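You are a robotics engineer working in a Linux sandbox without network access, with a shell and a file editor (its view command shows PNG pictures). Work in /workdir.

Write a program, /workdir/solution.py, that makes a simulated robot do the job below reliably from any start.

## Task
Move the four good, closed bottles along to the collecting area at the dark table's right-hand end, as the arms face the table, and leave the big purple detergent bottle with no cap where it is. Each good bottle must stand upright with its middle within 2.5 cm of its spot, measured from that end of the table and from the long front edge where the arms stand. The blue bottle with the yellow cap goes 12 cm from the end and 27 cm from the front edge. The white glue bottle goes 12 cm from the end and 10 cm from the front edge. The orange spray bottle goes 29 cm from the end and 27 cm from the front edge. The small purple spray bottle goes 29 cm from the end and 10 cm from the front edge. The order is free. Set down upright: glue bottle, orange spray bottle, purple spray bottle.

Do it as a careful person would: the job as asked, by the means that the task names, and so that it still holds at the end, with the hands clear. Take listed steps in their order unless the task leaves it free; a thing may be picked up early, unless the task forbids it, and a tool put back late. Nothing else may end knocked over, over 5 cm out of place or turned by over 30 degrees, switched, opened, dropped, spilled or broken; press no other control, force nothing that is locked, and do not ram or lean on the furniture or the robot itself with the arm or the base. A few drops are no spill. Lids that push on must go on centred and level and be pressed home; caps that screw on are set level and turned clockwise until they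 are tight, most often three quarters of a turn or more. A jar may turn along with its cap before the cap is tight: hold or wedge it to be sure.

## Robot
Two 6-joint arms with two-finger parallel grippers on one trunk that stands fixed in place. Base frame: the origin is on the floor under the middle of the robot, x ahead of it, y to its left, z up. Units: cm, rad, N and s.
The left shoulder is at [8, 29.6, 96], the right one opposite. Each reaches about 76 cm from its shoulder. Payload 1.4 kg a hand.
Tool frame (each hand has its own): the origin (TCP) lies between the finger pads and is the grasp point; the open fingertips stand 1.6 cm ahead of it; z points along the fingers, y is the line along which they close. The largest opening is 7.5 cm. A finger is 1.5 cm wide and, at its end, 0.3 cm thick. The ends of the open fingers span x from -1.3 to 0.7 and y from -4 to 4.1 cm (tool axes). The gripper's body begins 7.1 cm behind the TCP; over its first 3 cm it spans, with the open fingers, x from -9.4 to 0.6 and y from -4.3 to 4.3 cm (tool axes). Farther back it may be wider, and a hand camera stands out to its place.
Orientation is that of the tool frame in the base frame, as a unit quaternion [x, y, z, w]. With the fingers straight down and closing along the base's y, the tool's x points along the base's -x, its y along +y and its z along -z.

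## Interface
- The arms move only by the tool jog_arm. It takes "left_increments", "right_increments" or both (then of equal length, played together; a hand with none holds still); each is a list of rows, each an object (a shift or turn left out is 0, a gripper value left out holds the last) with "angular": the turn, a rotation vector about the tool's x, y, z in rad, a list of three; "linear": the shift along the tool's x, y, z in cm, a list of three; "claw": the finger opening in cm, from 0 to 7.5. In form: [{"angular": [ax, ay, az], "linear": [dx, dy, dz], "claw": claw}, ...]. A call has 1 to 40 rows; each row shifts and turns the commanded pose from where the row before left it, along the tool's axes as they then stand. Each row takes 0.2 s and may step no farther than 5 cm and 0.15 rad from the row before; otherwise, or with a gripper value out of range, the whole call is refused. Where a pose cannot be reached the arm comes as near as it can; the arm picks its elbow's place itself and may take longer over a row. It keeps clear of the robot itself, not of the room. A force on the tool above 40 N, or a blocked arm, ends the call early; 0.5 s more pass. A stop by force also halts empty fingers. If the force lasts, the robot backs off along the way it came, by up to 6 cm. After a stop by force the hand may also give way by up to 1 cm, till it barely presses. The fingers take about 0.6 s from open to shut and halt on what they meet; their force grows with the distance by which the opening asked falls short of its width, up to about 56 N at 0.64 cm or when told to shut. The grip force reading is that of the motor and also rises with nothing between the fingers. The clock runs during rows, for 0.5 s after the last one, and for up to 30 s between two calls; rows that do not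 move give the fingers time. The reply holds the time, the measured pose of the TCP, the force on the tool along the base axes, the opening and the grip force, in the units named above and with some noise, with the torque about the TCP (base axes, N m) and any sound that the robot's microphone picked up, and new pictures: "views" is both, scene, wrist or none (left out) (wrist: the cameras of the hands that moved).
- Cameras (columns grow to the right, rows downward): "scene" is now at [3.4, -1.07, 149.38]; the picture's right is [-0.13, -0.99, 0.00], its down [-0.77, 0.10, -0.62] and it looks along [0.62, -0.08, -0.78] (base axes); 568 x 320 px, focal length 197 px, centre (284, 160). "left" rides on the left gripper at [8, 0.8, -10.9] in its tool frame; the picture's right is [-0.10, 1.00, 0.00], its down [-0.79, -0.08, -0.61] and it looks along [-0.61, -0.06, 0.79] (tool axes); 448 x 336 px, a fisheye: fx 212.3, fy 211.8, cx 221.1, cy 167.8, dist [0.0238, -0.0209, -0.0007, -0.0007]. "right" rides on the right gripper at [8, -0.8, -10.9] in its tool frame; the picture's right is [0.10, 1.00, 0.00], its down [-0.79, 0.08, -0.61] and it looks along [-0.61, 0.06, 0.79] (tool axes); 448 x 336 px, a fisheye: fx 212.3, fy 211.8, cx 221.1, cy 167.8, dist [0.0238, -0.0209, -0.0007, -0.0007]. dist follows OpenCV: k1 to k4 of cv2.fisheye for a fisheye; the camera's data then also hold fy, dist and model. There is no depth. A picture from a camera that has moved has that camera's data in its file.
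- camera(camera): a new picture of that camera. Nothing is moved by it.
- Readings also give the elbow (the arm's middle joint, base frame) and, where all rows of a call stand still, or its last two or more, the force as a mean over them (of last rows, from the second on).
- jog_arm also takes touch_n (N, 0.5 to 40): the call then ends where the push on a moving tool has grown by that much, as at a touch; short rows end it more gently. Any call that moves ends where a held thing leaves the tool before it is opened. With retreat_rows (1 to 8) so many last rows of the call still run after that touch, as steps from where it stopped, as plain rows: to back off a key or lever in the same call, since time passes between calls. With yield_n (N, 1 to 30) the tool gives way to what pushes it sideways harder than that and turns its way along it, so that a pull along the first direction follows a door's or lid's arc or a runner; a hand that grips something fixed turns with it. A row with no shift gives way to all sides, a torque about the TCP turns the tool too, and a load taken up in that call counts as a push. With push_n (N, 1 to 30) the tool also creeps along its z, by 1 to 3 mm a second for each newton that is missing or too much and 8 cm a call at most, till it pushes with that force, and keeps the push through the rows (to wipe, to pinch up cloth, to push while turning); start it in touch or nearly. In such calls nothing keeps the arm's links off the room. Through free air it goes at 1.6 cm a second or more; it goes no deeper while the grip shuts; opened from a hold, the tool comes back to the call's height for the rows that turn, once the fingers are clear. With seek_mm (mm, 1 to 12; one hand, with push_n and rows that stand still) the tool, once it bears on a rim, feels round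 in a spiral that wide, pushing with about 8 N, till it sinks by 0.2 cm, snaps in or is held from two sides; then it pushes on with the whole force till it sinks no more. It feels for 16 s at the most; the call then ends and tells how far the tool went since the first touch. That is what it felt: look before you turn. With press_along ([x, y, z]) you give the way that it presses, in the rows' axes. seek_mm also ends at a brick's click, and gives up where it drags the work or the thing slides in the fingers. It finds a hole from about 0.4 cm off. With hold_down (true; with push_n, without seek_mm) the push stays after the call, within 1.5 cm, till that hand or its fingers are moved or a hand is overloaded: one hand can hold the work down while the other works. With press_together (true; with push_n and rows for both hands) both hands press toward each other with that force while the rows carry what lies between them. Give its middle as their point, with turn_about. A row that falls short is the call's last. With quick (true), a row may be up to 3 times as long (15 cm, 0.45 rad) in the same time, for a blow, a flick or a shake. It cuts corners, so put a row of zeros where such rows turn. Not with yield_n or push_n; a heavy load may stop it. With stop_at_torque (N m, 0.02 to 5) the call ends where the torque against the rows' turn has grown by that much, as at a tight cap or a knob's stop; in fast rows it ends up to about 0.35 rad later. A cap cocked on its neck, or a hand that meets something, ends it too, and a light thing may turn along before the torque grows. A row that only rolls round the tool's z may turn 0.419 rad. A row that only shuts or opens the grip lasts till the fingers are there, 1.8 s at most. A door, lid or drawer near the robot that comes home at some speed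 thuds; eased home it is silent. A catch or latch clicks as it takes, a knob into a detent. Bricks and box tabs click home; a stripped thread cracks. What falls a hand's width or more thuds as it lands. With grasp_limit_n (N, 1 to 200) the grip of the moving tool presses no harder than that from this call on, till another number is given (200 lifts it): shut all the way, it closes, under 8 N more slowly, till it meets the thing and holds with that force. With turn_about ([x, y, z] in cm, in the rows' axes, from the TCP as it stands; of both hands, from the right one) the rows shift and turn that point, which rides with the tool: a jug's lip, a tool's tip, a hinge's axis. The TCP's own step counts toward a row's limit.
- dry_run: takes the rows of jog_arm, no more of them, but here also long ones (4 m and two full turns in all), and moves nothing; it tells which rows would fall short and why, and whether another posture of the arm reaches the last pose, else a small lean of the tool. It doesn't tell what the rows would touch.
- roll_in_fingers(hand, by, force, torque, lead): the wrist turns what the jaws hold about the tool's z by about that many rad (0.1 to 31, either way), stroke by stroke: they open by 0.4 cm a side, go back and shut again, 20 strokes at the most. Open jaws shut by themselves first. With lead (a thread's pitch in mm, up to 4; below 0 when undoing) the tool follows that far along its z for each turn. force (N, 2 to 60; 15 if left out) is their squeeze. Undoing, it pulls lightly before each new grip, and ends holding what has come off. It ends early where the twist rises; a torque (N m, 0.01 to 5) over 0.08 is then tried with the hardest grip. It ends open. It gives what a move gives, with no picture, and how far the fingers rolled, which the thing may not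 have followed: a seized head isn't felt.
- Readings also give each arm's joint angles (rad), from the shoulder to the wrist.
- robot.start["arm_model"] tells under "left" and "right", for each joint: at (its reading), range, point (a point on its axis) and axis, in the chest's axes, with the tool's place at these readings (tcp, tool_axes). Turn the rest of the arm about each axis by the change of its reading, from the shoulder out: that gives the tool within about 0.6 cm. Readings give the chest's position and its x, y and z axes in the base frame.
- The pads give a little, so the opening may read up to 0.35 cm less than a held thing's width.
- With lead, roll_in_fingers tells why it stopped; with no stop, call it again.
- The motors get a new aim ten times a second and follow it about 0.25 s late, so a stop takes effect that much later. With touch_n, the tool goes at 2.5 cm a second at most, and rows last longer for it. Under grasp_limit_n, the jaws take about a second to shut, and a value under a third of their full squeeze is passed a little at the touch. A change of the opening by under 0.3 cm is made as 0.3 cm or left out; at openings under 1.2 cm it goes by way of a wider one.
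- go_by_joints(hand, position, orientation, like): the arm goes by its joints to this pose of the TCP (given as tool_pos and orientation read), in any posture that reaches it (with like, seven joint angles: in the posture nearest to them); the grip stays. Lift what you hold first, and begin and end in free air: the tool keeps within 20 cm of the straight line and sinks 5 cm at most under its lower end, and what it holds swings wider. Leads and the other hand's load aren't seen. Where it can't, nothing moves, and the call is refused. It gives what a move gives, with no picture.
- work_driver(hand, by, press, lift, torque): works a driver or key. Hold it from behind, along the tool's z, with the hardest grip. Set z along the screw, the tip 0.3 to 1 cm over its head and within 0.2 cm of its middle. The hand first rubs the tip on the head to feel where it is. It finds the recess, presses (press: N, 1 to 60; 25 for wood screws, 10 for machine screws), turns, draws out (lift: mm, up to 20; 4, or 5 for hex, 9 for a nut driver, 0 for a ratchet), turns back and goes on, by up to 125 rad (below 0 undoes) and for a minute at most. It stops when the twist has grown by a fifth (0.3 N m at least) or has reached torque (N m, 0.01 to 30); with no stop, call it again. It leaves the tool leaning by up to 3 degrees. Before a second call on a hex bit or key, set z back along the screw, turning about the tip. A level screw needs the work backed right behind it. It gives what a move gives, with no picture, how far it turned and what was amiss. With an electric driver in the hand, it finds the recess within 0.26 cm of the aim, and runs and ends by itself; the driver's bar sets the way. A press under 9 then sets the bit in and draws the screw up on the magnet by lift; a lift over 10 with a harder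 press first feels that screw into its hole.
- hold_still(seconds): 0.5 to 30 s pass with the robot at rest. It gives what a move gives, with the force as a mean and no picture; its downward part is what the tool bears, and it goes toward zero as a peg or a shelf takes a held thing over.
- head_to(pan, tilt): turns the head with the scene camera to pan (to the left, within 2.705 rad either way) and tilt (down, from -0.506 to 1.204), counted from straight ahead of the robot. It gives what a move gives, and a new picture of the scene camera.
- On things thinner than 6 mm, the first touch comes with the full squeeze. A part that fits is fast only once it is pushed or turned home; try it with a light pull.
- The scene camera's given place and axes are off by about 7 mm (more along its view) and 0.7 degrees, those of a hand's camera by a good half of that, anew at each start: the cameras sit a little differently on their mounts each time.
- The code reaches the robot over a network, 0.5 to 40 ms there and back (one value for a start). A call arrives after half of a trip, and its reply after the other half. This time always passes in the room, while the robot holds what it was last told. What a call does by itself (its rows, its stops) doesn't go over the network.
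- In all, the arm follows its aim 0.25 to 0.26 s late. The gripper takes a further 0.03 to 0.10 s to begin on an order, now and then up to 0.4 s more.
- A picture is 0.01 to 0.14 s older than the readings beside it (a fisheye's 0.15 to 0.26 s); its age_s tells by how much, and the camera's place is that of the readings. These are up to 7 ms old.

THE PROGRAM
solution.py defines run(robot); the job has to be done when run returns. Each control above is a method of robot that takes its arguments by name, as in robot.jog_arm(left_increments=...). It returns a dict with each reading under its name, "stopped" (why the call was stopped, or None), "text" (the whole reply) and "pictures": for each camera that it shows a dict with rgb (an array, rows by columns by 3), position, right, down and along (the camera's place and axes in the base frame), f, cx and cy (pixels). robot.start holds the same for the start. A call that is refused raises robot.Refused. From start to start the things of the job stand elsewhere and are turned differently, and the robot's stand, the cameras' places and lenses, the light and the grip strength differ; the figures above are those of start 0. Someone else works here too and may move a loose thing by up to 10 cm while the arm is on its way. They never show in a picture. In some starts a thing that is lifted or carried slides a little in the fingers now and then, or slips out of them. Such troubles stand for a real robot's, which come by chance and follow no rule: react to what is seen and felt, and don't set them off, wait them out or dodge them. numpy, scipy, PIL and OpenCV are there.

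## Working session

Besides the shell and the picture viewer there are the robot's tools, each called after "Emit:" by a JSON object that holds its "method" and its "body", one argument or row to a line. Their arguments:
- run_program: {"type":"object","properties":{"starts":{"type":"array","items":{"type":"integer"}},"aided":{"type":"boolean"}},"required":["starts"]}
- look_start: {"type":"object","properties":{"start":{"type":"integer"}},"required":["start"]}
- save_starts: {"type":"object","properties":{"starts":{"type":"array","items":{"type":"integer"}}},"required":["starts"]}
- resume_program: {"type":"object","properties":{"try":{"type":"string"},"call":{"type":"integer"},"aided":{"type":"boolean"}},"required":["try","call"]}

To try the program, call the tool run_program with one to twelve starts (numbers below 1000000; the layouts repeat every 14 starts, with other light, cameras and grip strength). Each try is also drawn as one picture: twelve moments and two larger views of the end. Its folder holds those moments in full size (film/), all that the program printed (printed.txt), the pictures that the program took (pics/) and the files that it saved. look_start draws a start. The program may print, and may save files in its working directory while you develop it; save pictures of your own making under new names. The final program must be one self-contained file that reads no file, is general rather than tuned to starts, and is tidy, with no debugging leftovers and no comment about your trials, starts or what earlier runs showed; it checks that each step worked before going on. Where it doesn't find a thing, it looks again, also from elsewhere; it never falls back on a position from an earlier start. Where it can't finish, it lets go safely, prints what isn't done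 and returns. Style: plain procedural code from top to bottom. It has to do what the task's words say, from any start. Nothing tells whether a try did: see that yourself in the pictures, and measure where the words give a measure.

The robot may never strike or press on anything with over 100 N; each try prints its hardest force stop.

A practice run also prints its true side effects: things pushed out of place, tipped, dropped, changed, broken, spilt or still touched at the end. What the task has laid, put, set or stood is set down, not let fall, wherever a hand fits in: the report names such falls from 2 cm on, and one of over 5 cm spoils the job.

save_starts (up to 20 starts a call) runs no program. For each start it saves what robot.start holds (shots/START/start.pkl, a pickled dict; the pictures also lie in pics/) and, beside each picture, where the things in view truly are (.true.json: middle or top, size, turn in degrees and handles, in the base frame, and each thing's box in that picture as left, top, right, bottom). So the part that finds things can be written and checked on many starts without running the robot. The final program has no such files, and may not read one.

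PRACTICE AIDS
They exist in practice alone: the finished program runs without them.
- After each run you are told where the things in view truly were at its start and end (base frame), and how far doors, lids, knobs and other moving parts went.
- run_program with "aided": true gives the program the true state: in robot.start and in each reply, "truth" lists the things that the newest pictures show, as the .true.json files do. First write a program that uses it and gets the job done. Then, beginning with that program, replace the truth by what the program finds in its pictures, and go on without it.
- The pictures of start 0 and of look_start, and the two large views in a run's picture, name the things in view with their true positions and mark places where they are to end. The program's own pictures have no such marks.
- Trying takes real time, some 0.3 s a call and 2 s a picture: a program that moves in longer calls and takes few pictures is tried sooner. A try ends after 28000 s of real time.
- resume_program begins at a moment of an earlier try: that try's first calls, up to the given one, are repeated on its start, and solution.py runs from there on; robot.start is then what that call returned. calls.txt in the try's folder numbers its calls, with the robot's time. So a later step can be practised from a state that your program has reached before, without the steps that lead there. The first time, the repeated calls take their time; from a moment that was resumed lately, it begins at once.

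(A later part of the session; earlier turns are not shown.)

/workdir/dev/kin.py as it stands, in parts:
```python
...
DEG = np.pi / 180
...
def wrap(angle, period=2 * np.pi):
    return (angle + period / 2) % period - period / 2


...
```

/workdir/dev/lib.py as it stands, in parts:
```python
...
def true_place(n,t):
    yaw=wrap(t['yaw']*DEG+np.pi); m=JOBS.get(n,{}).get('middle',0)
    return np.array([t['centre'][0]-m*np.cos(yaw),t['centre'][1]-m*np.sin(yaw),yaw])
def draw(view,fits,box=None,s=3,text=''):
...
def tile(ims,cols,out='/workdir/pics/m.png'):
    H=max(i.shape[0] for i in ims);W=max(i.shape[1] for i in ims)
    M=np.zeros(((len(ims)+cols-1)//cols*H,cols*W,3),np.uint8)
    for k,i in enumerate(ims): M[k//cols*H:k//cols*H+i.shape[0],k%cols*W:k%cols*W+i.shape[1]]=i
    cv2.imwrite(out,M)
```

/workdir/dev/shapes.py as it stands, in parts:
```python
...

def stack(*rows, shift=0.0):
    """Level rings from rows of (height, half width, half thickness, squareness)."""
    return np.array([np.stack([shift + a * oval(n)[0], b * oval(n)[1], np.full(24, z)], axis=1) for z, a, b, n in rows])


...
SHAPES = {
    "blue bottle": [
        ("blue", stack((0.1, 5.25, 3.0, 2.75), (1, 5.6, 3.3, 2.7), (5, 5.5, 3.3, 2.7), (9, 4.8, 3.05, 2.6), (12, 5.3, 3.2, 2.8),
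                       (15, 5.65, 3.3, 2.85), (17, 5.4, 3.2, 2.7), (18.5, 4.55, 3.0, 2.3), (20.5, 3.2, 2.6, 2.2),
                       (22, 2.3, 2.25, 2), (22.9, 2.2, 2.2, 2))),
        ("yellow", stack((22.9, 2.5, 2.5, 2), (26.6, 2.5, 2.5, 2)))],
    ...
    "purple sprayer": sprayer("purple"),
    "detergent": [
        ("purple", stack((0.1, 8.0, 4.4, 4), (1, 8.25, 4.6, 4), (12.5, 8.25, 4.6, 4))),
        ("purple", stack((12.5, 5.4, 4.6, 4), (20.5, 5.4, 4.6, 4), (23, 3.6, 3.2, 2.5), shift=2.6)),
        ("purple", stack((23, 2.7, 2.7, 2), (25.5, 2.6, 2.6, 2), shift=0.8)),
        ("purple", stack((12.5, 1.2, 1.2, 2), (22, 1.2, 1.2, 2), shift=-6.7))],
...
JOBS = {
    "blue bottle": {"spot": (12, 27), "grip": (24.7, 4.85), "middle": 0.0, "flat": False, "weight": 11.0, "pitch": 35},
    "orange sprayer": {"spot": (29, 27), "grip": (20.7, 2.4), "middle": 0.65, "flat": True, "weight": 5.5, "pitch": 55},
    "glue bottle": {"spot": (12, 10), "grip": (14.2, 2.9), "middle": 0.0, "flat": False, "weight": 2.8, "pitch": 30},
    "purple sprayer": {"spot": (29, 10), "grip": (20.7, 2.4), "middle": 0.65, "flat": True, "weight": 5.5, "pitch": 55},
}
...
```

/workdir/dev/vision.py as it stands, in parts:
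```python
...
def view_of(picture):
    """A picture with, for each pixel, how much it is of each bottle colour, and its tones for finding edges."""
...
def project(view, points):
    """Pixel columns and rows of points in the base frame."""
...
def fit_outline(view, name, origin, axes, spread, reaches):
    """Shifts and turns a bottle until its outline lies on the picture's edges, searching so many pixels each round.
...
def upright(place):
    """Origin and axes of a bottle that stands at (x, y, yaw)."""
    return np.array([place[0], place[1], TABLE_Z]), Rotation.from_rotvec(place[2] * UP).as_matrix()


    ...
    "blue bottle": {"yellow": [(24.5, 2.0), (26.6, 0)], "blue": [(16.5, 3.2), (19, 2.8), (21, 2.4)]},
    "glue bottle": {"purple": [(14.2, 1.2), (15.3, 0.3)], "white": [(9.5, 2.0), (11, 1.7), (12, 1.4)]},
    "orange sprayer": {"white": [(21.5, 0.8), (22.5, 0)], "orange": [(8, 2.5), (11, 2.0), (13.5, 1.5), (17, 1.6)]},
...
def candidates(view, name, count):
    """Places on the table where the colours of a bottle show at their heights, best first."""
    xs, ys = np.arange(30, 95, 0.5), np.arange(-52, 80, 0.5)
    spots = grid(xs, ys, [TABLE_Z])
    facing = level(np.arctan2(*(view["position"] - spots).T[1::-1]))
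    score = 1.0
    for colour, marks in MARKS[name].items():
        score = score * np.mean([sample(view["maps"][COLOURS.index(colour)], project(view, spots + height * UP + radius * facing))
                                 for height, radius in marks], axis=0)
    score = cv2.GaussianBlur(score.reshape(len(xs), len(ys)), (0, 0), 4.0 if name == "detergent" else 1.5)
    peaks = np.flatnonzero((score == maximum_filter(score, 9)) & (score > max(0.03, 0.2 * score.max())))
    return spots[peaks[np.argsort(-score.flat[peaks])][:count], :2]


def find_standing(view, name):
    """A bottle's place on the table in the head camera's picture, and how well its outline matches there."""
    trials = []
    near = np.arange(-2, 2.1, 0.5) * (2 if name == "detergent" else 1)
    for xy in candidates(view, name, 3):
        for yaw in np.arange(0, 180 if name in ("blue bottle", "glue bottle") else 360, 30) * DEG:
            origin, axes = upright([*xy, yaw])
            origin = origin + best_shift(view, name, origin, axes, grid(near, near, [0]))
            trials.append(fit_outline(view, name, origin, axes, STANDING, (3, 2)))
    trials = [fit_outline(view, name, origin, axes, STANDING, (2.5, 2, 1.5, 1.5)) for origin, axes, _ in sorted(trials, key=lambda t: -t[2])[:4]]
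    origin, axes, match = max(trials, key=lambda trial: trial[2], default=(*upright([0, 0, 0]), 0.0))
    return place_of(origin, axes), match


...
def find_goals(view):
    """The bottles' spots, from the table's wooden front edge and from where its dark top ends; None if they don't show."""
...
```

Emit:
{"method": "run_program", "body": {
  "starts": [28,31,32,33,34,35,36,37,38,39,40],
  "aided": true
}}

```text
start 28: the program ran to its end; ended at 18 s after 4 calls; force stops 0; side effects: none; picture: runs/007_start28/film.png
truly, at the start (base frame, cm): fabric softener middle [58.2, 15.8, 93.1], turned -90.0 degrees; table right end top [58.5, -24.0, 80.0], turned -90.0 degrees; glue bottle middle [46.6, 18.8, 88.7], turned 30.0 degrees; stain spray bottle middle [61.9, 34.8, 91.2], turned -90.0 degrees; linen spray bottle middle [45.0, 33.0, 91.2], turned -90.0 degrees; linen spray bottle trigger middle [45.0, 36.1, 98.0], turned to -0.0 degrees (shut 0.0, open 20.0); lid middle [58.2, 15.8, 104.8], turned -90.0 degrees; laundry detergent middle [59.0, 51.0, 94.1], turned -90.0 degrees; chevron reflector middle [70.4, 12.0, 80.0], its own corners [[67.7, 15.8, 80.0], [67.7, 8.2, 80.0], [74.0, 12.0, 80.0], [74.0, 12.0, 80.0]], 100% lying open
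truly, at the end (base frame, cm): fabric softener middle [58.2, 15.8, 93.1], turned -90.0 degrees; table right end top [58.5, -24.0, 80.0], turned -90.0 degrees; glue bottle middle [46.6, 18.8, 88.7], turned 30.0 degrees; stain spray bottle middle [61.9, 34.8, 91.2], turned -90.0 degrees; linen spray bottle middle [45.0, 33.0, 91.2], turned -90.0 degrees; linen spray bottle trigger middle [45.0, 36.1, 98.0], turned to -0.0 degrees (shut 0.0, open 20.0); laundry detergent middle [59.0, 51.0, 94.1], turned -90.0 degrees; stain spray bottle trigger middle [61.9, 37.9, 98.0], turned to -0.0 degrees (shut 0.0, open 20.0)
truly, parts that move: linen spray bottle trigger turns from 0 (shut) to 20 (open) degrees: -0 at the start, -0 to -0 on the way, -0 at the end; stain spray bottle trigger turns from 0 (shut) to 20 (open) degrees: -0 at the start, -0 to -0 on the way, -0 at the end

start 31: the program ran to its end; ended at 18 s after 4 calls; force stops 0; side effects: none; picture: runs/007_start31/film.png
truly, at the start (base frame, cm): fabric softener middle [62.5, 13.9, 93.1], turned -90.0 degrees; table right end top [58.5, -19.0, 80.0], turned -90.0 degrees; glue bottle middle [45.9, 14.4, 88.7], turned -136.0 degrees; stain spray bottle middle [59.5, 40.6, 91.2], turned -90.0 degrees; linen spray bottle middle [45.2, 42.2, 91.2], turned -90.0 degrees; linen spray bottle trigger middle [45.2, 45.3, 98.0], turned to -0.0 degrees (shut 0.0, open 20.0); stain spray bottle trigger middle [59.5, 43.7, 98.0], turned to -0.0 degrees (shut 0.0, open 20.0); lid middle [62.5, 13.9, 104.8], turned -90.0 degrees; chevron reflector middle [70.4, 17.0, 80.0], its own corners [[67.7, 20.8, 80.0], [67.7, 13.2, 80.0], [74.0, 17.0, 80.0], [74.0, 17.0, 80.0]], 100% lying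 open; laundry detergent middle [59.0, 59.2, 94.1], turned -90.0 degrees
truly, at the end (base frame, cm): fabric softener middle [62.5, 13.9, 93.1], turned -90.0 degrees; table right end top [58.5, -19.0, 80.0], turned -90.0 degrees; glue bottle middle [45.9, 14.4, 88.7], turned -136.0 degrees; stain spray bottle middle [59.5, 40.6, 91.2], turned -90.0 degrees; linen spray bottle middle [45.2, 42.2, 91.2], turned -90.0 degrees; linen spray bottle trigger middle [45.2, 45.3, 98.0], turned to -0.0 degrees (shut 0.0, open 20.0); stain spray bottle trigger middle [59.5, 43.7, 98.0], turned to -0.0 degrees (shut 0.0, open 20.0); laundry detergent middle [59.0, 59.2, 94.1], turned -90.0 degrees
truly, parts that move: linen spray bottle trigger turns from 0 (shut) to 20 (open) degrees: -0 at the start, -0 to -0 on the way, -0 at the end; stain spray bottle trigger turns from 0 (shut) to 20 (open) degrees: -0 at the start, -0 to -0 on the way, -0 at the end

start 32: the program ran to its end; ended at 17 s after 4 calls; force stops 0; side effects: none; picture: runs/007_start32/film.png
truly, at the start (base frame, cm): fabric softener middle [50.1, 23.2, 93.1], turned -90.0 degrees; table right end top [53.5, -19.0, 80.0], turned -90.0 degrees; glue bottle middle [41.8, 14.9, 88.7], turned -163.0 degrees; stain spray bottle middle [50.5, 37.1, 91.2], turned -90.0 degrees; linen spray bottle middle [41.8, 40.1, 91.2], turned -90.0 degrees; linen spray bottle trigger middle [41.8, 43.2, 98.0], turned to -0.0 degrees (shut 0.0, open 20.0); stain spray bottle trigger middle [50.5, 40.2, 98.0], turned to -0.0 degrees (shut 0.0, open 20.0); lid middle [50.1, 23.2, 104.8], turned -90.0 degrees; laundry detergent middle [54.0, 55.9, 94.1], turned -90.0 degrees; chevron reflector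 middle [65.4, 17.0, 80.0], its own corners [[62.7, 20.8, 80.0], [62.7, 13.2, 80.0], [69.0, 17.0, 80.0], [69.0, 17.0, 80.0]], 100% lying open
truly, at the end (base frame, cm): fabric softener middle [50.1, 23.2, 93.1], turned -90.0 degrees; table right end top [53.5, -19.0, 80.0], turned -90.0 degrees; glue bottle middle [41.8, 14.9, 88.7], turned -163.0 degrees; stain spray bottle middle [50.5, 37.1, 91.2], turned -90.0 degrees; linen spray bottle middle [41.8, 40.1, 91.2], turned -90.0 degrees; linen spray bottle trigger middle [41.8, 43.2, 98.0], turned to -0.0 degrees (shut 0.0, open 20.0); stain spray bottle trigger middle [50.5, 40.2, 98.0], turned to -0.0 degrees (shut 0.0, open 20.0); laundry detergent middle [54.0, 55.9, 94.1], turned -90.0 degrees; lid middle [50.1, 23.2, 104.8], turned -90.0 degrees
truly, parts that move: linen spray bottle trigger turns from 0 (shut) to 20 (open) degrees: -0 at the start, -0 to -0 on the way, -0 at the end; stain spray bottle trigger turns from 0 (shut) to 20 (open) degrees: -0 at the start, -0 to -0 on the way, -0 at the end

start 33: the program ran to its end; ended at 18 s after 4 calls; force stops 0; side effects: none; picture: runs/007_start33/film.png
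truly, at the start (base frame, cm): fabric softener middle [69.2, 4.4, 93.1], turned -90.0 degrees; table right end top [53.5, -19.0, 80.0], turned -90.0 degrees; glue bottle middle [41.9, 5.5, 88.7], turned 71.0 degrees; stain spray bottle middle [57.4, 14.2, 91.2], turned -90.0 degrees; linen spray bottle middle [42.4, 19.1, 91.2], turned -90.0 degrees; linen spray bottle trigger middle [42.4, 22.2, 98.0], turned to -0.0 degrees (shut 0.0, open 20.0); laundry detergent middle [54.0, 38.4, 94.1], turned -90.0 degrees; stain spray bottle trigger middle [57.4, 17.3, 98.0], turned to -0.0 degrees (shut 0.0, open 20.0); chevron reflector middle [65.4, 17.0, 80.0], its own corners [[62.7, 20.8, 80.0], [62.7, 13.2, 80.0], [69.0, 17.0, 80.0], [69.0, 17.0, 80.0]], 100% lying open; lid middle [69.2, 4.4, 104.8], turned -90.0 degrees
truly, at the end (base frame, cm): fabric softener middle [69.2, 4.4, 93.1], turned -90.0 degrees; table right end top [53.5, -19.0, 80.0], turned -90.0 degrees; glue bottle middle [41.9, 5.5, 88.7], turned 71.0 degrees; stain spray bottle middle [57.4, 14.2, 91.2], turned -90.0 degrees; linen spray bottle middle [42.4, 19.1, 91.2], turned -90.0 degrees; linen spray bottle trigger middle [42.4, 22.2, 98.0], turned to -0.0 degrees (shut 0.0, open 20.0); laundry detergent middle [54.0, 38.4, 94.1], turned -90.0 degrees
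truly, parts that move: linen spray bottle trigger turns from 0 (shut) to 20 (open) degrees: -0 at the start, -0 to -0 on the way, -0 at the end; stain spray bottle trigger turns from 0 (shut) to 20 (open) degrees: -0 at the start, -0 to -0 on the way, -0 at the end

start 34: the program ran to its end; ended at 17 s after 4 calls; force stops 0; side effects: none; picture: runs/007_start34/film.png
truly, at the start (base frame, cm): fabric softener middle [60.2, 6.4, 93.1], turned -90.0 degrees; table right end top [53.5, -14.0, 80.0], turned -90.0 degrees; glue bottle middle [42.9, 7.3, 88.7], turned -148.0 degrees; stain spray bottle middle [51.7, 18.0, 91.2], turned -90.0 degrees; linen spray bottle middle [42.3, 18.6, 91.2], turned -90.0 degrees; linen spray bottle trigger middle [42.3, 21.7, 98.0], turned to -0.0 degrees (shut 0.0, open 20.0); laundry detergent middle [54.0, 36.0, 94.1], turned -90.0 degrees; stain spray bottle trigger middle [51.7, 21.1, 98.0], turned to -0.0 degrees (shut 0.0, open 20.0); chevron reflector middle [65.4, 22.0, 80.0], its own corners [[62.7, 25.8, 80.0], [62.7, 18.2, 80.0], [69.0, 22.0, 80.0], [69.0, 22.0, 80.0]], 100% lying open; lid middle [60.2, 6.4, 104.8], turned -90.0 degrees
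truly, at the end (base frame, cm): fabric softener middle [60.2, 6.4, 93.1], turned -90.0 degrees; table right end top [53.5, -14.0, 80.0], turned -90.0 degrees; glue bottle middle [42.9, 7.3, 88.7], turned -148.0 degrees; stain spray bottle middle [51.7, 18.0, 91.2], turned -90.0 degrees; linen spray bottle middle [42.3, 18.6, 91.2], turned -90.0 degrees; linen spray bottle trigger middle [42.3, 21.7, 98.0], turned to -0.0 degrees (shut 0.0, open 20.0); laundry detergent middle [54.0, 36.0, 94.1], turned -90.0 degrees; stain spray bottle trigger middle [51.7, 21.1, 98.0], turned to -0.0 degrees (shut 0.0, open 20.0)
truly, parts that move: linen spray bottle trigger turns from 0 (shut) to 20 (open) degrees: -0 at the start, -0 to -0 on the way, -0 at the end; stain spray bottle trigger turns from 0 (shut) to 20 (open) degrees: -0 at the start, -0 to -0 on the way, -0 at the end

start 35: the program ran to its end; ended at 18 s after 4 calls; force stops 0; side effects: none; picture: runs/007_start35/film.png
truly, at the start (base frame, cm): fabric softener middle [49.7, 23.8, 93.1], turned -90.0 degrees; table right end top [53.5, -19.0, 80.0], turned -90.0 degrees; glue bottle middle [41.1, 27.2, 88.7], turned 102.0 degrees; stain spray bottle middle [55.5, 43.0, 91.2], turned -90.0 degrees; linen spray bottle middle [42.8, 42.4, 91.2], turned -90.0 degrees; lid middle [49.7, 23.8, 104.8], turned -90.0 degrees; linen spray bottle trigger middle [42.8, 45.5, 98.0], turned to -0.0 degrees (shut 0.0, open 20.0); stain spray bottle trigger middle [55.5, 46.1, 98.0], turned to -0.0 degrees (shut 0.0, open 20.0); chevron reflector middle [65.4, 17.0, 80.0], its own corners [[62.7, 20.8, 80.0], [62.7, 13.2, 80.0], [69.0, 17.0, 80.0], [69.0, 17.0, 80.0]], 100% lying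 open; laundry detergent middle [54.0, 59.0, 94.1], turned -90.0 degrees
truly, at the end (base frame, cm): fabric softener middle [49.7, 23.8, 93.1], turned -90.0 degrees; table right end top [53.5, -19.0, 80.0], turned -90.0 degrees; glue bottle middle [41.1, 27.2, 88.7], turned 102.0 degrees; stain spray bottle middle [55.5, 43.0, 91.2], turned -90.0 degrees; linen spray bottle middle [42.8, 42.4, 91.2], turned -90.0 degrees; linen spray bottle trigger middle [42.8, 45.5, 98.0], turned to -0.0 degrees (shut 0.0, open 20.0); stain spray bottle trigger middle [55.5, 46.1, 98.0], turned to -0.0 degrees (shut 0.0, open 20.0); laundry detergent middle [54.0, 59.0, 94.1], turned -90.0 degrees; lid middle [49.7, 23.8, 104.8], turned -90.0 degrees
truly, parts that move: linen spray bottle trigger turns from 0 (shut) to 20 (open) degrees: -0 at the start, -0 to -0 on the way, -0 at the end; stain spray bottle trigger turns from 0 (shut) to 20 (open) degrees: -0 at the start, -0 to -0 on the way, -0 at the end

start 36: the program ran to its end; ended at 17 s after 4 calls; force stops 0; side effects: none; picture: runs/007_start36/film.png
truly, at the start (base frame, cm): fabric softener middle [56.6, 14.0, 93.1], turned -90.0 degrees; table right end top [58.5, -24.0, 80.0], turned -90.0 degrees; glue bottle middle [45.8, 15.1, 88.7], turned -168.0 degrees; stain spray bottle middle [55.8, 37.6, 91.2], turned -90.0 degrees; linen spray bottle middle [45.7, 38.3, 91.2], turned -90.0 degrees; linen spray bottle trigger middle [45.7, 41.4, 98.0], turned to -0.0 degrees (shut 0.0, open 20.0); lid middle [56.6, 14.0, 104.8], turned -90.0 degrees; laundry detergent middle [59.0, 54.6, 94.1], turned -90.0 degrees; chevron reflector middle [70.4, 12.0, 80.0], its own corners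 [[67.7, 15.8, 80.0], [67.7, 8.2, 80.0], [74.0, 12.0, 80.0], [74.0, 12.0, 80.0]], 100% lying open
truly, at the end (base frame, cm): fabric softener middle [56.6, 14.0, 93.1], turned -90.0 degrees; table right end top [58.5, -24.0, 80.0], turned -90.0 degrees; glue bottle middle [45.8, 15.1, 88.7], turned -168.0 degrees; stain spray bottle middle [55.8, 37.6, 91.2], turned -90.0 degrees; linen spray bottle middle [45.7, 38.3, 91.2], turned -90.0 degrees; linen spray bottle trigger middle [45.7, 41.4, 98.0], turned to -0.0 degrees (shut 0.0, open 20.0); stain spray bottle trigger middle [55.8, 40.7, 98.0], turned to -0.0 degrees (shut 0.0, open 20.0); laundry detergent middle [59.0, 54.6, 94.1], turned -90.0 degrees
truly, parts that move: linen spray bottle trigger turns from 0 (shut) to 20 (open) degrees: -0 at the start, -0 to -0 on the way, -0 at the end; stain spray bottle trigger turns from 0 (shut) to 20 (open) degrees: -0 at the start, -0 to -0 on the way, -0 at the end

start 37: the program ran to its end; ended at 17 s after 4 calls; force stops 0; side effects: none; picture: runs/007_start37/film.png
truly, at the start (base frame, cm): fabric softener middle [69.0, 3.9, 93.1], turned -90.0 degrees; table right end top [58.5, -19.0, 80.0], turned -90.0 degrees; glue bottle middle [47.9, 20.7, 88.7], turned 52.0 degrees; stain spray bottle middle [56.4, 31.2, 91.2], turned -90.0 degrees; linen spray bottle middle [46.3, 35.6, 91.2], turned -90.0 degrees; linen spray bottle trigger middle [46.3, 38.7, 98.0], turned to -0.0 degrees (shut 0.0, open 20.0); laundry detergent middle [59.0, 52.8, 94.1], turned -90.0 degrees; chevron reflector middle [70.4, 17.0, 80.0], its own corners [[67.7, 20.8, 80.0], [67.7, 13.2, 80.0], [74.0, 17.0, 80.0], [74.0, 17.0, 80.0]],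 100% lying open
truly, at the end (base frame, cm): fabric softener middle [69.0, 3.9, 93.1], turned -90.0 degrees; table right end top [58.5, -19.0, 80.0], turned -90.0 degrees; glue bottle middle [47.9, 20.7, 88.7], turned 52.0 degrees; stain spray bottle middle [56.4, 31.2, 91.2], turned -90.0 degrees; linen spray bottle middle [46.3, 35.6, 91.2], turned -90.0 degrees; linen spray bottle trigger middle [46.3, 38.7, 98.0], turned to -0.0 degrees (shut 0.0, open 20.0); stain spray bottle trigger middle [56.4, 34.3, 98.0], turned to -0.0 degrees (shut 0.0, open 20.0); laundry detergent middle [59.0, 52.8, 94.1], turned -90.0 degrees
truly, parts that move: linen spray bottle trigger turns from 0 (shut) to 20 (open) degrees: -0 at the start, -0 to -0 on the way, -0 at the end; stain spray bottle trigger turns from 0 (shut) to 20 (open) degrees: -0 at the start, -0 to -0 on the way, -0 at the end

start 38: the program ran to its end; ended at 17 s after 4 calls; force stops 0; side effects: none; picture: runs/007_start38/film.png
truly, at the start (base frame, cm): fabric softener middle [62.6, 11.8, 93.1], turned -90.0 degrees; table right end top [58.5, -19.0, 80.0], turned -90.0 degrees; glue bottle middle [49.6, 22.6, 88.7], turned 3.0 degrees; stain spray bottle middle [59.0, 34.9, 91.2], turned -90.0 degrees; linen spray bottle middle [49.2, 33.0, 91.2], turned -90.0 degrees; linen spray bottle trigger middle [49.2, 36.1, 98.0], turned to -0.0 degrees (shut 0.0, open 20.0); stain spray bottle trigger middle [59.0, 38.0, 98.0], turned to -0.0 degrees (shut 0.0, open 20.0); lid middle [62.6, 11.8, 104.8], turned -90.0 degrees; laundry detergent middle [59.0, 58.4, 94.1], turned -90.0 degrees; chevron reflector middle [70.4, 17.0, 80.0], its own corners [[67.7, 20.8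, 80.0], [67.7, 13.2, 80.0], [74.0, 17.0, 80.0], [74.0, 17.0, 80.0]], 100% lying open
truly, at the end (base frame, cm): fabric softener middle [62.6, 11.8, 93.1], turned -90.0 degrees; table right end top [58.5, -19.0, 80.0], turned -90.0 degrees; glue bottle middle [49.6, 22.6, 88.7], turned 3.0 degrees; stain spray bottle middle [59.0, 34.9, 91.2], turned -90.0 degrees; linen spray bottle middle [49.2, 33.0, 91.2], turned -90.0 degrees; linen spray bottle trigger middle [49.2, 36.1, 98.0], turned to -0.0 degrees (shut 0.0, open 20.0); stain spray bottle trigger middle [59.0, 38.0, 98.0], turned to -0.0 degrees (shut 0.0, open 20.0); laundry detergent middle [59.0, 58.4, 94.1], turned -90.0 degrees
truly, parts that move: linen spray bottle trigger turns from 0 (shut) to 20 (open) degrees: -0 at the start, -0 to -0 on the way, -0 at the end; stain spray bottle trigger turns from 0 (shut) to 20 (open) degrees: -0 at the start, -0 to -0 on the way, -0 at the end

start 39: the program ran to its end; ended at 17 s after 4 calls; force stops 0; side effects: none; picture: runs/007_start39/film.png
truly, at the start (base frame, cm): fabric softener middle [57.1, 22.0, 93.1], turned -90.0 degrees; table right end top [58.5, -19.0, 80.0], turned -90.0 degrees; glue bottle middle [45.8, 11.4, 88.7], turned -101.0 degrees; stain spray bottle middle [59.0, 40.9, 91.2], turned -90.0 degrees; linen spray bottle middle [47.5, 37.4, 91.2], turned -90.0 degrees; linen spray bottle trigger middle [47.5, 40.5, 98.0], turned to -0.0 degrees (shut 0.0, open 20.0); lid middle [57.1, 22.0, 104.8], turned -90.0 degrees; stain spray bottle trigger middle [59.0, 44.0, 98.0], turned to -0.0 degrees (shut 0.0, open 20.0); laundry detergent middle [59.0, 59.1, 94.1], turned -90.0 degrees;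 chevron reflector middle [70.4, 17.0, 80.0], its own corners [[67.7, 20.8, 80.0], [67.7, 13.2, 80.0], [74.0, 17.0, 80.0], [74.0, 17.0, 80.0]], 100% lying open
truly, at the end (base frame, cm): fabric softener middle [57.1, 22.0, 93.1], turned -90.0 degrees; table right end top [58.5, -19.0, 80.0], turned -90.0 degrees; glue bottle middle [45.8, 11.4, 88.7], turned -101.0 degrees; stain spray bottle middle [59.0, 40.9, 91.2], turned -90.0 degrees; linen spray bottle middle [47.5, 37.4, 91.2], turned -90.0 degrees; linen spray bottle trigger middle [47.5, 40.5, 98.0], turned to -0.0 degrees (shut 0.0, open 20.0); stain spray bottle trigger middle [59.0, 44.0, 98.0], turned to -0.0 degrees (shut 0.0, open 20.0); laundry detergent middle [59.0, 59.1, 94.1], turned -90.0 degrees; lid middle [57.1, 22.0, 104.8], turned -90.0 degrees
truly, parts that move: linen spray bottle trigger turns from 0 (shut) to 20 (open) degrees: -0 at the start, -0 to -0 on the way, -0 at the end; stain spray bottle trigger turns from 0 (shut) to 20 (open) degrees: -0 at the start, -0 to -0 on the way, -0 at the end

start 40: the program ran to its end; ended at 19 s after 5 calls; force stops 0; side effects: none; picture: runs/007_start40/film.png
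truly, at the start (base frame, cm): fabric softener middle [54.6, 8.8, 93.1], turned -90.0 degrees; table right end top [53.5, -19.0, 80.0], turned -90.0 degrees; glue bottle middle [43.3, 7.2, 88.7], turned 33.0 degrees; stain spray bottle middle [52.7, 35.6, 91.2], turned -90.0 degrees; linen spray bottle middle [41.6, 33.7, 91.2], turned -85.0 degrees; linen spray bottle trigger middle [41.3, 36.7, 98.0], turned to -0.0 degrees (shut 0.0, open 20.0); lid middle [54.6, 8.8, 104.8], turned -90.0 degrees; chevron reflector middle [65.4, 17.0, 80.0], its own corners [[62.7, 20.8, 80.0], [62.7, 13.2, 80.0], [69.0, 17.0, 80.0], [69.0, 17.0, 80.0]], 100% lying open; laundry detergent middle [54.0, 52.7, 94.1], turned -90.0 degrees
truly, at the end (base frame, cm): fabric softener middle [54.6, 8.8, 93.1], turned -90.0 degrees; table right end top [53.5, -19.0, 80.0], turned -90.0 degrees; glue bottle middle [43.3, 7.2, 88.7], turned 33.0 degrees; stain spray bottle middle [52.7, 35.6, 91.2], turned -90.0 degrees; linen spray bottle middle [41.6, 33.7, 91.2], turned -85.0 degrees; linen spray bottle trigger middle [41.3, 36.7, 98.0], turned to -0.0 degrees (shut 0.0, open 20.0); stain spray bottle trigger middle [52.7, 38.7, 98.0], turned to -0.0 degrees (shut 0.0, open 20.0); laundry detergent middle [54.0, 52.7, 94.1], turned -90.0 degrees
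truly, parts that move: linen spray bottle trigger turns from 0 (shut) to 20 (open) degrees: -0 at the start, -0 to -0 on the way, -0 at the end; stain spray bottle trigger turns from 0 (shut) to 20 (open) degrees: -0 at the start, -0 to -0 on the way, -0 at the end
```

```bash
cd /workdir && cat >> dev/lib.py <<'EOF'
NM={'fabric softener':'blue bottle','glue bottle':'glue bottle','stain spray bottle':'orange sprayer','linen spray bottle':'purple sprayer','laundry detergent':'detergent'}
def truth_of(r,T=None):
    T={} if T is None else T
    for t in r.get('truth',[]):
        if t['name'] in NM: T[NM[t['name']]]=t
        if t['name']=='table right end': T['corner']=np.array(t['top'][:2])-[19.5,19]
    return T
EOF
cat > dev/t2.py <<'EOF'
exec(open('/workdir/dev/lib.py').read())
ims=[]; E=[]
for f in sorted(glob.glob('runs/007*/survey.pkl')):
    L=pickle.load(open(f,'rb')); T={}
    for r in L: truth_of(r,T)
    for k,r in enumerate(L):
        v=view_of(r['pictures']['scene']); t0=time.time(); g=find_goals(v); s=f"{f[9:16]} {k} "; fits=[]
        if g is None: s+='NOGOAL'
        else:
            e=np.array([g[n]-(T['corner']+JOBS[n]['spot'][::-1]) for n in JOBS]); s+=f"g{np.round(e[0],1)}{np.round(e[3],1)} "; E.append(e.mean(0))
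        for n in SHAPES:
            p,m=find_standing(v,n); d=p-true_place(n,T[n]); fits.append((n,*upright(p)))
            s+=f"|{n[:2]} {d[0]:4.1f} {d[1]:4.1f} {wrap(d[2],np.pi if n[:2] in('bl','gl') else 2*np.pi)/DEG:4.0f} m{m:.2f}"
        print(s,f'{time.time()-t0:.1f}s')
        if k==0: ims.append(draw(v,fits,(90,70,330,225),2,f[9:16]))
print(np.mean(E,0),np.std(E,0))
tile(ims,3)
EOF
python3 dev/t2.py
```

```text
start28 0 g[0.1 0.2][0.3 0.3] |bl  0.1 -0.4    0 m0.68|gl  9.6 23.6   58 m0.31|or  0.3 -0.6   -7 m0.73|pu  0.5 -0.2   -2 m0.57|de  0.6 -1.6    2 m0.43 1.2s
start28 1 g[ 0.1 -0.1][0.3 0. ] |bl  0.0 -0.6   -0 m0.66|gl  0.5 -0.4   11 m0.73|or  0.3 -0.7   -4 m0.63|pu  0.4 -0.5   -3 m0.60|de  0.5 -1.7    0 m0.42 1.1s
start31 0 g[ 2.6 -0.3][ 2.5 -0.4] |bl  2.4  0.0    1 m0.77|gl  2.3 -0.0    3 m0.78|or  2.0  0.1   -3 m0.74|pu  1.7 -0.2   -1 m0.67|de  1.4 -0.7   -8 m0.60 1.1s
start31 1 g[ 2.5 -0.4][ 2.3 -0.6] |bl  1.9 -0.4   -1 m0.84|gl  1.9 -0.4    4 m0.77|or  1.4 -0.5   -2 m0.74|pu  1.1 -0.9   -1 m0.64|de  0.4 -1.8   -8 m0.53 1.2s
start32 0 g[2.5 0.6][2.4 0.5] |bl  1.3 -0.8  -11 m0.54|gl  2.0 -0.3   -9 m0.73|or  1.2 -0.8   -1 m0.63|pu  1.4 -1.0   -2 m0.56|de  1.8 -2.1    1 m0.38 1.0s
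start32 1 g[1.9 0.1][1.8 0. ] |bl  0.6 -1.4  -14 m0.51|gl  1.4 -0.8   15 m0.74|or  1.1 -1.2   -7 m0.49|pu  0.5 -2.0   -2 m0.54|de  1.1 -3.2    4 m0.35 1.2s
start33 0 g[-0.4  1.3][-0.2  1.5] |bl -0.2  0.4    1 m0.68|gl  0.4  0.8   -1 m0.83|or  0.5  0.4   -2 m0.82|pu  0.6  1.0   -3 m0.76|de  0.8  0.2    2 m0.49 1.2s
start33 1 g[-0.1  0.8][0.2 1.2] |bl  0.5  0.1    4 m0.71|gl  0.8  0.6    8 m0.84|or  1.1  0.2   -3 m0.81|pu  1.0  0.7   -2 m0.68|de  1.4 -0.0    2 m0.49 1.4s
start34 0 g[-0.6  0.7][-0.5  0.8] |bl -1.1 -0.1   -2 m0.76|gl -0.6  0.1    2 m0.82|or -0.9 -0.2    1 m0.70|pu -0.8 -0.2   -1 m0.76|de -0.6 -1.5    2 m0.38 1.3s
start34 1 g[-0.5  0.9][-0.5  0.9] |bl -1.2 -0.2  -15 m0.66|gl -0.6  0.1    1 m0.81|or -1.0 -0.3    2 m0.68|pu -0.8 -0.3   -2 m0.75|de -1.2 -1.9   26 m0.34 1.3s
start35 0 g[0.7 0.7][0.6 0.6] |bl  0.3  0.7   -7 m0.63|gl  0.6  0.9   -1 m0.81|or -0.0  0.7   -3 m0.71|pu  0.2  0.7    0 m0.59|de -0.1 -0.3    2 m0.47 1.3s
start35 1 g[1.1 1.2][0.8 0.9] |bl  0.4  0.7  -10 m0.58|gl  0.6  0.8   -1 m0.78|or  0.0  0.7   -3 m0.66|pu  0.2  0.7    0 m0.53|de  0.0  3.4  173 m0.36 1.4s
start36 0 g[-0.7 -2.4][-0.5 -2.1] |bl  0.2 -1.9  -17 m0.71|gl  0.1 -1.6   14 m0.74|or  0.1 -1.8   -2 m0.73|pu  0.2 -1.9   -5 m0.66|de  0.4 -2.5   -1 m0.49 1.3s
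start36 1 g[-0.6 -2.2][-0.5 -2.1] |bl -0.2 -1.8   -4 m0.74|gl  0.0 -1.5  -12 m0.71|or -0.2 -1.8   -3 m0.72|pu  0.0 -1.6   -0 m0.63|de -0.3 -2.8   -3 m0.46 1.4s
start37 0 g[ 0.  -0.6][ 0.  -0.6] |bl  0.3 -0.3   -4 m0.72|gl  0.5  0.2    7 m0.78|or  0.3  0.0   -3 m0.61|pu  0.1  0.2   -0 m0.64|de  0.2 -0.5    0 m0.57 0.9s
start37 1 g[ 0.2 -0.6][ 0.2 -0.6] |bl  0.5 -0.2   -0 m0.72|gl  0.7  0.4    7 m0.75|or  0.4  0.1   -2 m0.63|pu  0.2  0.3    3 m0.62|de  0.3 -0.2   -2 m0.50 1.0s
start38 0 g[0.3 0. ][0.3 0. ] |bl  0.6  0.1    0 m0.78|gl  0.9  0.6   -6 m0.70|or  0.7  0.3   -2 m0.58|pu  0.5  0.1    3 m0.67|de  0.5  0.2   -6 m0.55 1.2s
start38 1 g[0.5 0. ][0.5 0. ] |bl  0.8  0.1   -1 m0.76|gl  1.1  0.6   -6 m0.72|or  0.8  0.3   -3 m0.55|pu  0.7  0.2    0 m0.67|de  1.0  0.8   -5 m0.55 1.3s
start39 0 g[ 0.4 -0.3][ 0.7 -0.1] |bl  1.1  0.1    2 m0.72|gl 14.1 39.9  -28 m0.40|or  1.6  0.6   -2 m0.56|pu  1.4  0.6    8 m0.58|de  1.6  0.6   -6 m0.63 1.1s
start39 1 g[ 0.8 -0.6][ 0.9 -0.5] |bl  1.5 -0.0   -2 m0.70|gl 14.2 40.0   63 m0.38|or  1.7  0.3   -2 m0.56|pu  1.4  0.3   14 m0.54|de  1.8  0.4   -6 m0.63 1.1s
start40 0 g[-0.2  0.5][-0.1  0.6] |bl -0.2 -0.2   -1 m0.64|gl -0.2  0.1    6 m0.89|or -0.2 -0.0   -4 m0.66|pu -0.1  0.0    0 m0.71|de -0.1 -0.8    1 m0.52 0.9s
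start40 1 g[0.1 0.5][0.1 0.5] |bl -0.3 -0.2    3 m0.74|gl -0.1  0.2    3 m0.90|or  0.1 -0.0   -3 m0.61|pu  0.0  0.0   -0 m0.68|de -0.2 -0.6   -6 m0.52 1.1s
[0.51 0.02] [0.96 0.89]
```

View /workdir/pics/m.png

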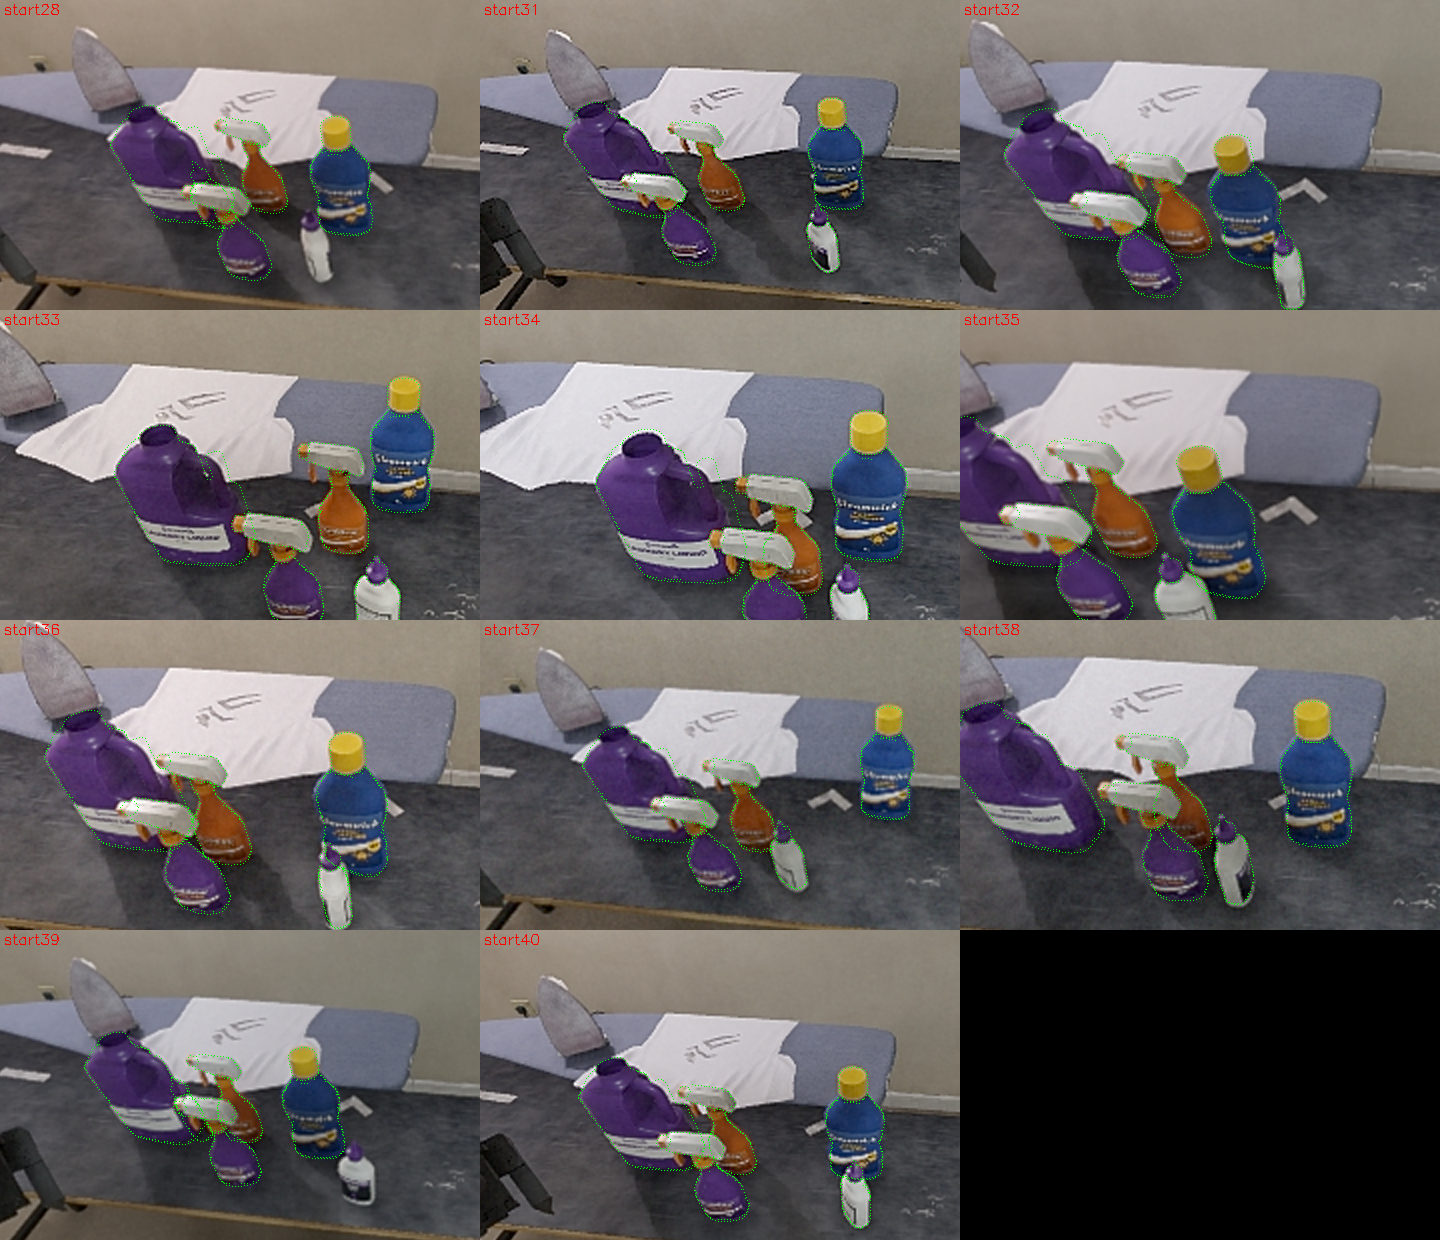

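```bash
cd /workdir && cat > dev/t3.py <<'EOF'
exec(open('/workdir/dev/lib.py').read())
V=[]
for f in sorted(glob.glob('runs/007*/survey.pkl')):
    L=pickle.load(open(f,'rb')); T={}
    for r in L: truth_of(r,T)
    v=view_of(L[0]['pictures']['scene']); off=np.mean([find_standing(v,n)[0][:2]-true_place(n,T[n])[:2] for n in ('orange sprayer','purple sprayer')],0)
    V.append((v,true_place('detergent',T['detergent'])+[*off,0]))
def mk(x):
    rows=[(0.1,7.9,4.3,x[0],0),(1,8.25,4.6,x[0],0),(x[1],8.25,4.6,x[0],0),(x[2],x[3],x[4],x[5],x[6]),(x[7],x[8],x[9],2.3,x[10])]
    return [('purple',np.concatenate([stack(r[:4],shift=r[4]) for r in rows])),('purple',stack((x[7],x[11],x[11],2),(x[12],x[11],x[11],2),shift=x[10]))]
def score(x):
    SHAPES['detergent']=mk(x)
    return np.mean([fit_outline(v,'detergent',*upright(p),np.array([.3,.3,.01,.001,.001,.01]),(2.5,2))[2] for v,p in V])
x=np.array([3.5,13,19.5,7,4.4,3,1.2,23,3.6,3.2,1,2.6,25.5]); s=score(x); print(s)
for st in (.8,.8,.4,.4,.2):
    for i in range(len(x)):
        for d in (st,-st):
            y=x.copy(); y[i]+=d; t=score(y)
            if t>s: x,s=y,t; break
    print(x,s)
SHAPES['detergent']=mk(x)
tile([draw(v,[('detergent',*upright(p))],(lambda u:(u[0]-45,u[1]-40,u[0]+45,u[1]+40))(project(v,np.r_[p[:2],94])),4) for v,p in V[:8]],4)
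EOF
python3 dev/t3.py
```

```text
0.4709126814156219
[ 2.7 12.2 18.7  7.   3.6  3.8  1.2 23.8  3.6  3.2  0.2  2.6 25.5] 0.6258037943869411
[ 2.7 11.4 18.7  7.   3.6  3.   1.2 23.8  3.6  2.4  0.2  2.6 25.5] 0.6408383395896382
[ 2.7 11.4 19.1  7.   3.6  3.   1.6 23.8  3.6  2.8  0.2  2.6 25.5] 0.6565518795639846
[ 2.7 11.4 19.1  7.   3.6  3.   1.6 23.8  3.6  2.8  0.2  2.6 25.5] 0.6565518795639846
[ 2.7 11.4 19.1  7.   3.6  3.   1.6 23.6  3.8  2.6  0.2  2.4 25.7] 0.6634229355569535
```

View /workdir/pics/m.png

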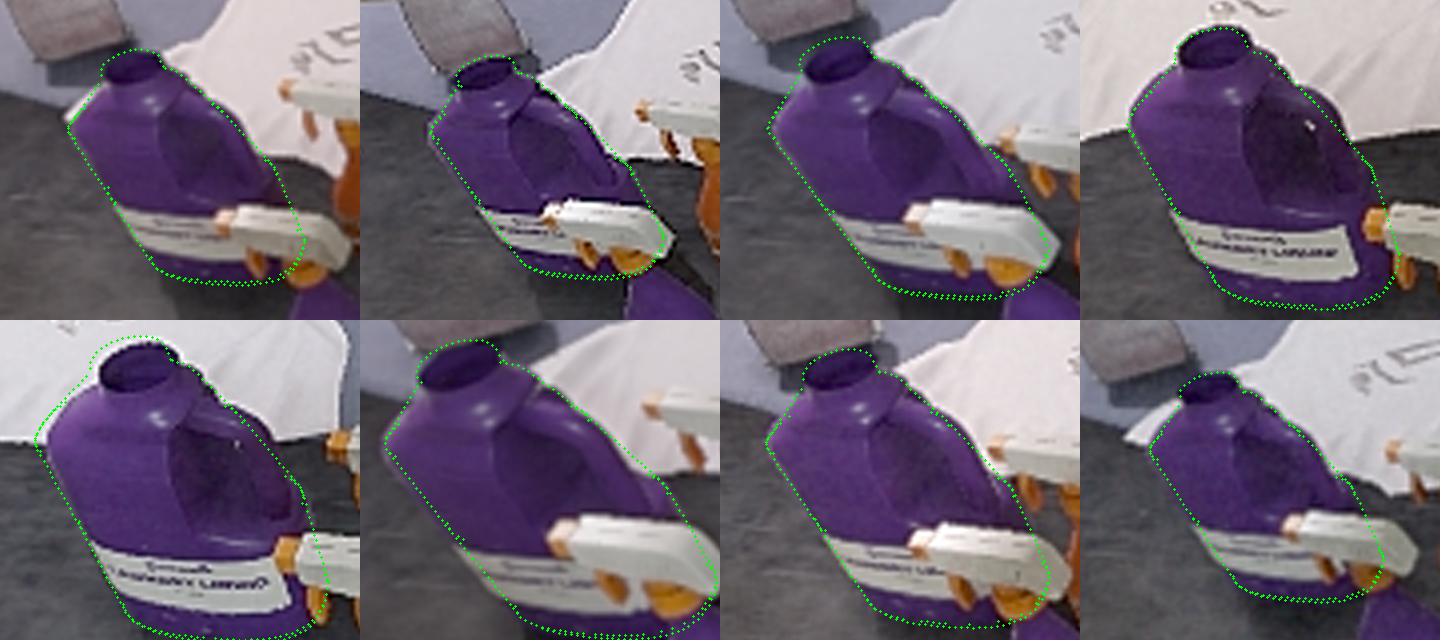

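```bash
cd /workdir && python3 - <<'EOF'
s=open('dev/shapes.py').read()
a=s.index('    "detergent": ['); b=s.index('}\n\n# spot')
s=s[:a]+'''    "detergent": [
        ("purple", stack((0.1, 7.9, 4.3, 3), (1, 8.25, 4.6, 3), (11.5, 8.25, 4.6, 3), (18.5, 7.5, 3.7, 3), (23.5, 3.8, 2.7, 2.3))),
        ("purple", stack((23.5, 2.5, 2.5, 2), (25.6, 2.5, 2.5, 2)))],
'''+s[b:]
s=s.replace('def stack(*rows, shift=0.0):','def stack(*rows):').replace('[shift + a * oval','[a * oval')
open('dev/shapes.py','w').write(s)
s=open('dev/vision.py').read()
s=s.replace('"white": [(9.5, 2.0), (11, 1.7), (12, 1.4)]}','"white": [(7.5, 2.0), (9.5, 2.0), (11, 1.7), (12, 1.4)]}')
s=s.replace('max(0.03, 0.2 * score.max())','max(0.02, 0.08 * score.max())')
s=s.replace('for xy in candidates(view, name, 3):','for xy in candidates(view, name, 10 if name == "glue bottle" else 4):')
s=s.replace('180 if name in ("blue bottle", "glue bottle") else 360','360 if "sprayer" in name else 180')
open('dev/vision.py','w').write(s)
s=open('dev/t2.py').read()
s=s.replace("np.pi if n[:2] in('bl','gl') else 2*np.pi","np.pi if n[:2] in('bl','gl','de') else 2*np.pi")
open('dev/t2.py','w').write(s)
EOF
python3 dev/t2.py | cut -c1-10,33-
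```

```text
start28 0 l  0.1 -0.4    0 m0.68|gl  0.5 -0.2   10 m0.78|or  0.3 -0.6   -7 m0.73|pu  0.5 -0.2   -2 m0.57|de  0.4 -0.1   -6 m0.59 1.1s
start28 1 |bl  0.0 -0.6   -0 m0.66|gl  0.5 -0.4   11 m0.73|or  0.3 -0.7   -4 m0.63|pu  0.4 -0.5   -3 m0.60|de  0.4 -0.2   -6 m0.54 1.2s
start31 0 ] |bl  2.4  0.0    1 m0.77|gl  2.3 -0.0    3 m0.78|or  2.0  0.1   -3 m0.74|pu  1.7 -0.2   -1 m0.67|de  1.7  0.3   -4 m0.62 1.2s
start31 1 ] |bl  1.9 -0.4   -1 m0.84|gl  1.9 -0.4    4 m0.77|or  1.4 -0.5   -2 m0.74|pu  1.1 -0.9   -1 m0.64|de  0.5 -1.0   -5 m0.47 1.2s
start32 0 l  1.3 -0.8  -11 m0.54|gl  2.0 -0.3   -9 m0.73|or  1.2 -0.8   -1 m0.63|pu  1.4 -1.0   -2 m0.56|de  1.9  0.4   -8 m0.52 1.2s
start32 1 l  0.6 -1.4  -14 m0.51|gl  1.4 -0.8   15 m0.74|or  1.1 -1.2   -7 m0.49|pu  0.5 -2.0   -2 m0.54|de -0.1 -2.8  -10 m0.33 1.3s
start33 0 ] |bl -0.2  0.4    1 m0.68|gl  0.4  0.8   -1 m0.83|or  0.5  0.4   -2 m0.82|pu  0.6  1.0   -3 m0.76|de  0.6  1.1   -1 m0.69 1.2s
start33 1 |bl  0.5  0.1    4 m0.71|gl  0.8  0.6    8 m0.84|or  1.1  0.2   -3 m0.81|pu  1.0  0.7   -2 m0.68|de  1.2  0.8   -1 m0.63 1.2s
start34 0 ] |bl -1.1 -0.1   -2 m0.76|gl -0.6  0.1    2 m0.82|or -0.9 -0.2    1 m0.70|pu -0.8 -0.2   -1 m0.76|de -0.7  0.0   -5 m0.59 1.3s
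start34 1 ] |bl -1.2 -0.2  -15 m0.66|gl -0.6  0.1    1 m0.81|or -1.0 -0.3    2 m0.68|pu -0.8 -0.3   -2 m0.75|de -0.8 -0.0   -4 m0.53 1.4s
start35 0 l  0.3  0.7   -7 m0.63|gl  0.6  0.9   -1 m0.81|or -0.0  0.7   -3 m0.71|pu  0.2  0.7    0 m0.59|de -0.3  0.4    0 m0.48 1.4s
start35 1 l  0.4  0.7  -10 m0.58|gl  0.6  0.8   -1 m0.78|or  0.0  0.7   -3 m0.66|pu  0.2  0.7    0 m0.53|de -0.3  1.3   -6 m0.45 1.5s
start36 0 ] |bl  0.2 -1.9  -17 m0.71|gl  0.1 -1.6   14 m0.74|or  0.1 -1.8   -2 m0.73|pu  0.2 -1.9   -5 m0.66|de  0.2 -1.5   -5 m0.58 1.3s
start36 1 ] |bl -0.2 -1.8   -4 m0.74|gl  0.0 -1.5  -12 m0.71|or -0.2 -1.8   -3 m0.72|pu  0.0 -1.6   -0 m0.63|de -0.3 -2.0   -2 m0.50 1.5s
start37 0 ] |bl  0.3 -0.3   -4 m0.72|gl  0.5  0.2    7 m0.78|or  0.3  0.0   -3 m0.61|pu  0.1  0.2   -0 m0.64|de  0.2  0.7   -3 m0.59 1.1s
start37 1 ] |bl  0.5 -0.2   -0 m0.72|gl  0.7  0.4    7 m0.75|or  0.4  0.1   -2 m0.63|pu  0.2  0.3    3 m0.62|de  0.3  0.8   -2 m0.57 1.2s
start38 0 l  0.6  0.1    0 m0.78|gl  0.9  0.6   -6 m0.70|or  0.7  0.3   -2 m0.58|pu  0.5  0.1    3 m0.67|de  0.6  0.8   -1 m0.70 1.2s
start38 1 l  0.8  0.1   -1 m0.76|gl  1.1  0.6   -6 m0.72|or  0.8  0.3   -3 m0.55|pu  0.7  0.2    0 m0.67|de  0.7  0.8   -0 m0.70 1.3s
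start39 0 ] |bl  1.1  0.1    2 m0.72|gl  1.3  0.1    6 m0.72|or  1.6  0.6   -2 m0.56|pu  1.4  0.6    8 m0.58|de  1.7  1.4   -3 m0.62 1.0s
start39 1 ] |bl  1.5 -0.0   -2 m0.70|gl  1.6 -0.1    1 m0.70|or  1.7  0.3   -2 m0.56|pu  1.4  0.3   14 m0.54|de  1.8  0.9   -1 m0.60 1.1s
start40 0 ] |bl -0.2 -0.2   -1 m0.64|gl -0.2  0.1    6 m0.89|or -0.2 -0.0   -4 m0.66|pu -0.1  0.0    0 m0.71|de -0.2 -0.0   -1 m0.60 1.1s
start40 1 l -0.3 -0.2    3 m0.74|gl -0.1  0.2    3 m0.90|or  0.1 -0.0   -3 m0.61|pu  0.0  0.0   -0 m0.68|de -0.0  0.1   -2 m0.58 1.2s
[0.51 0.02
```

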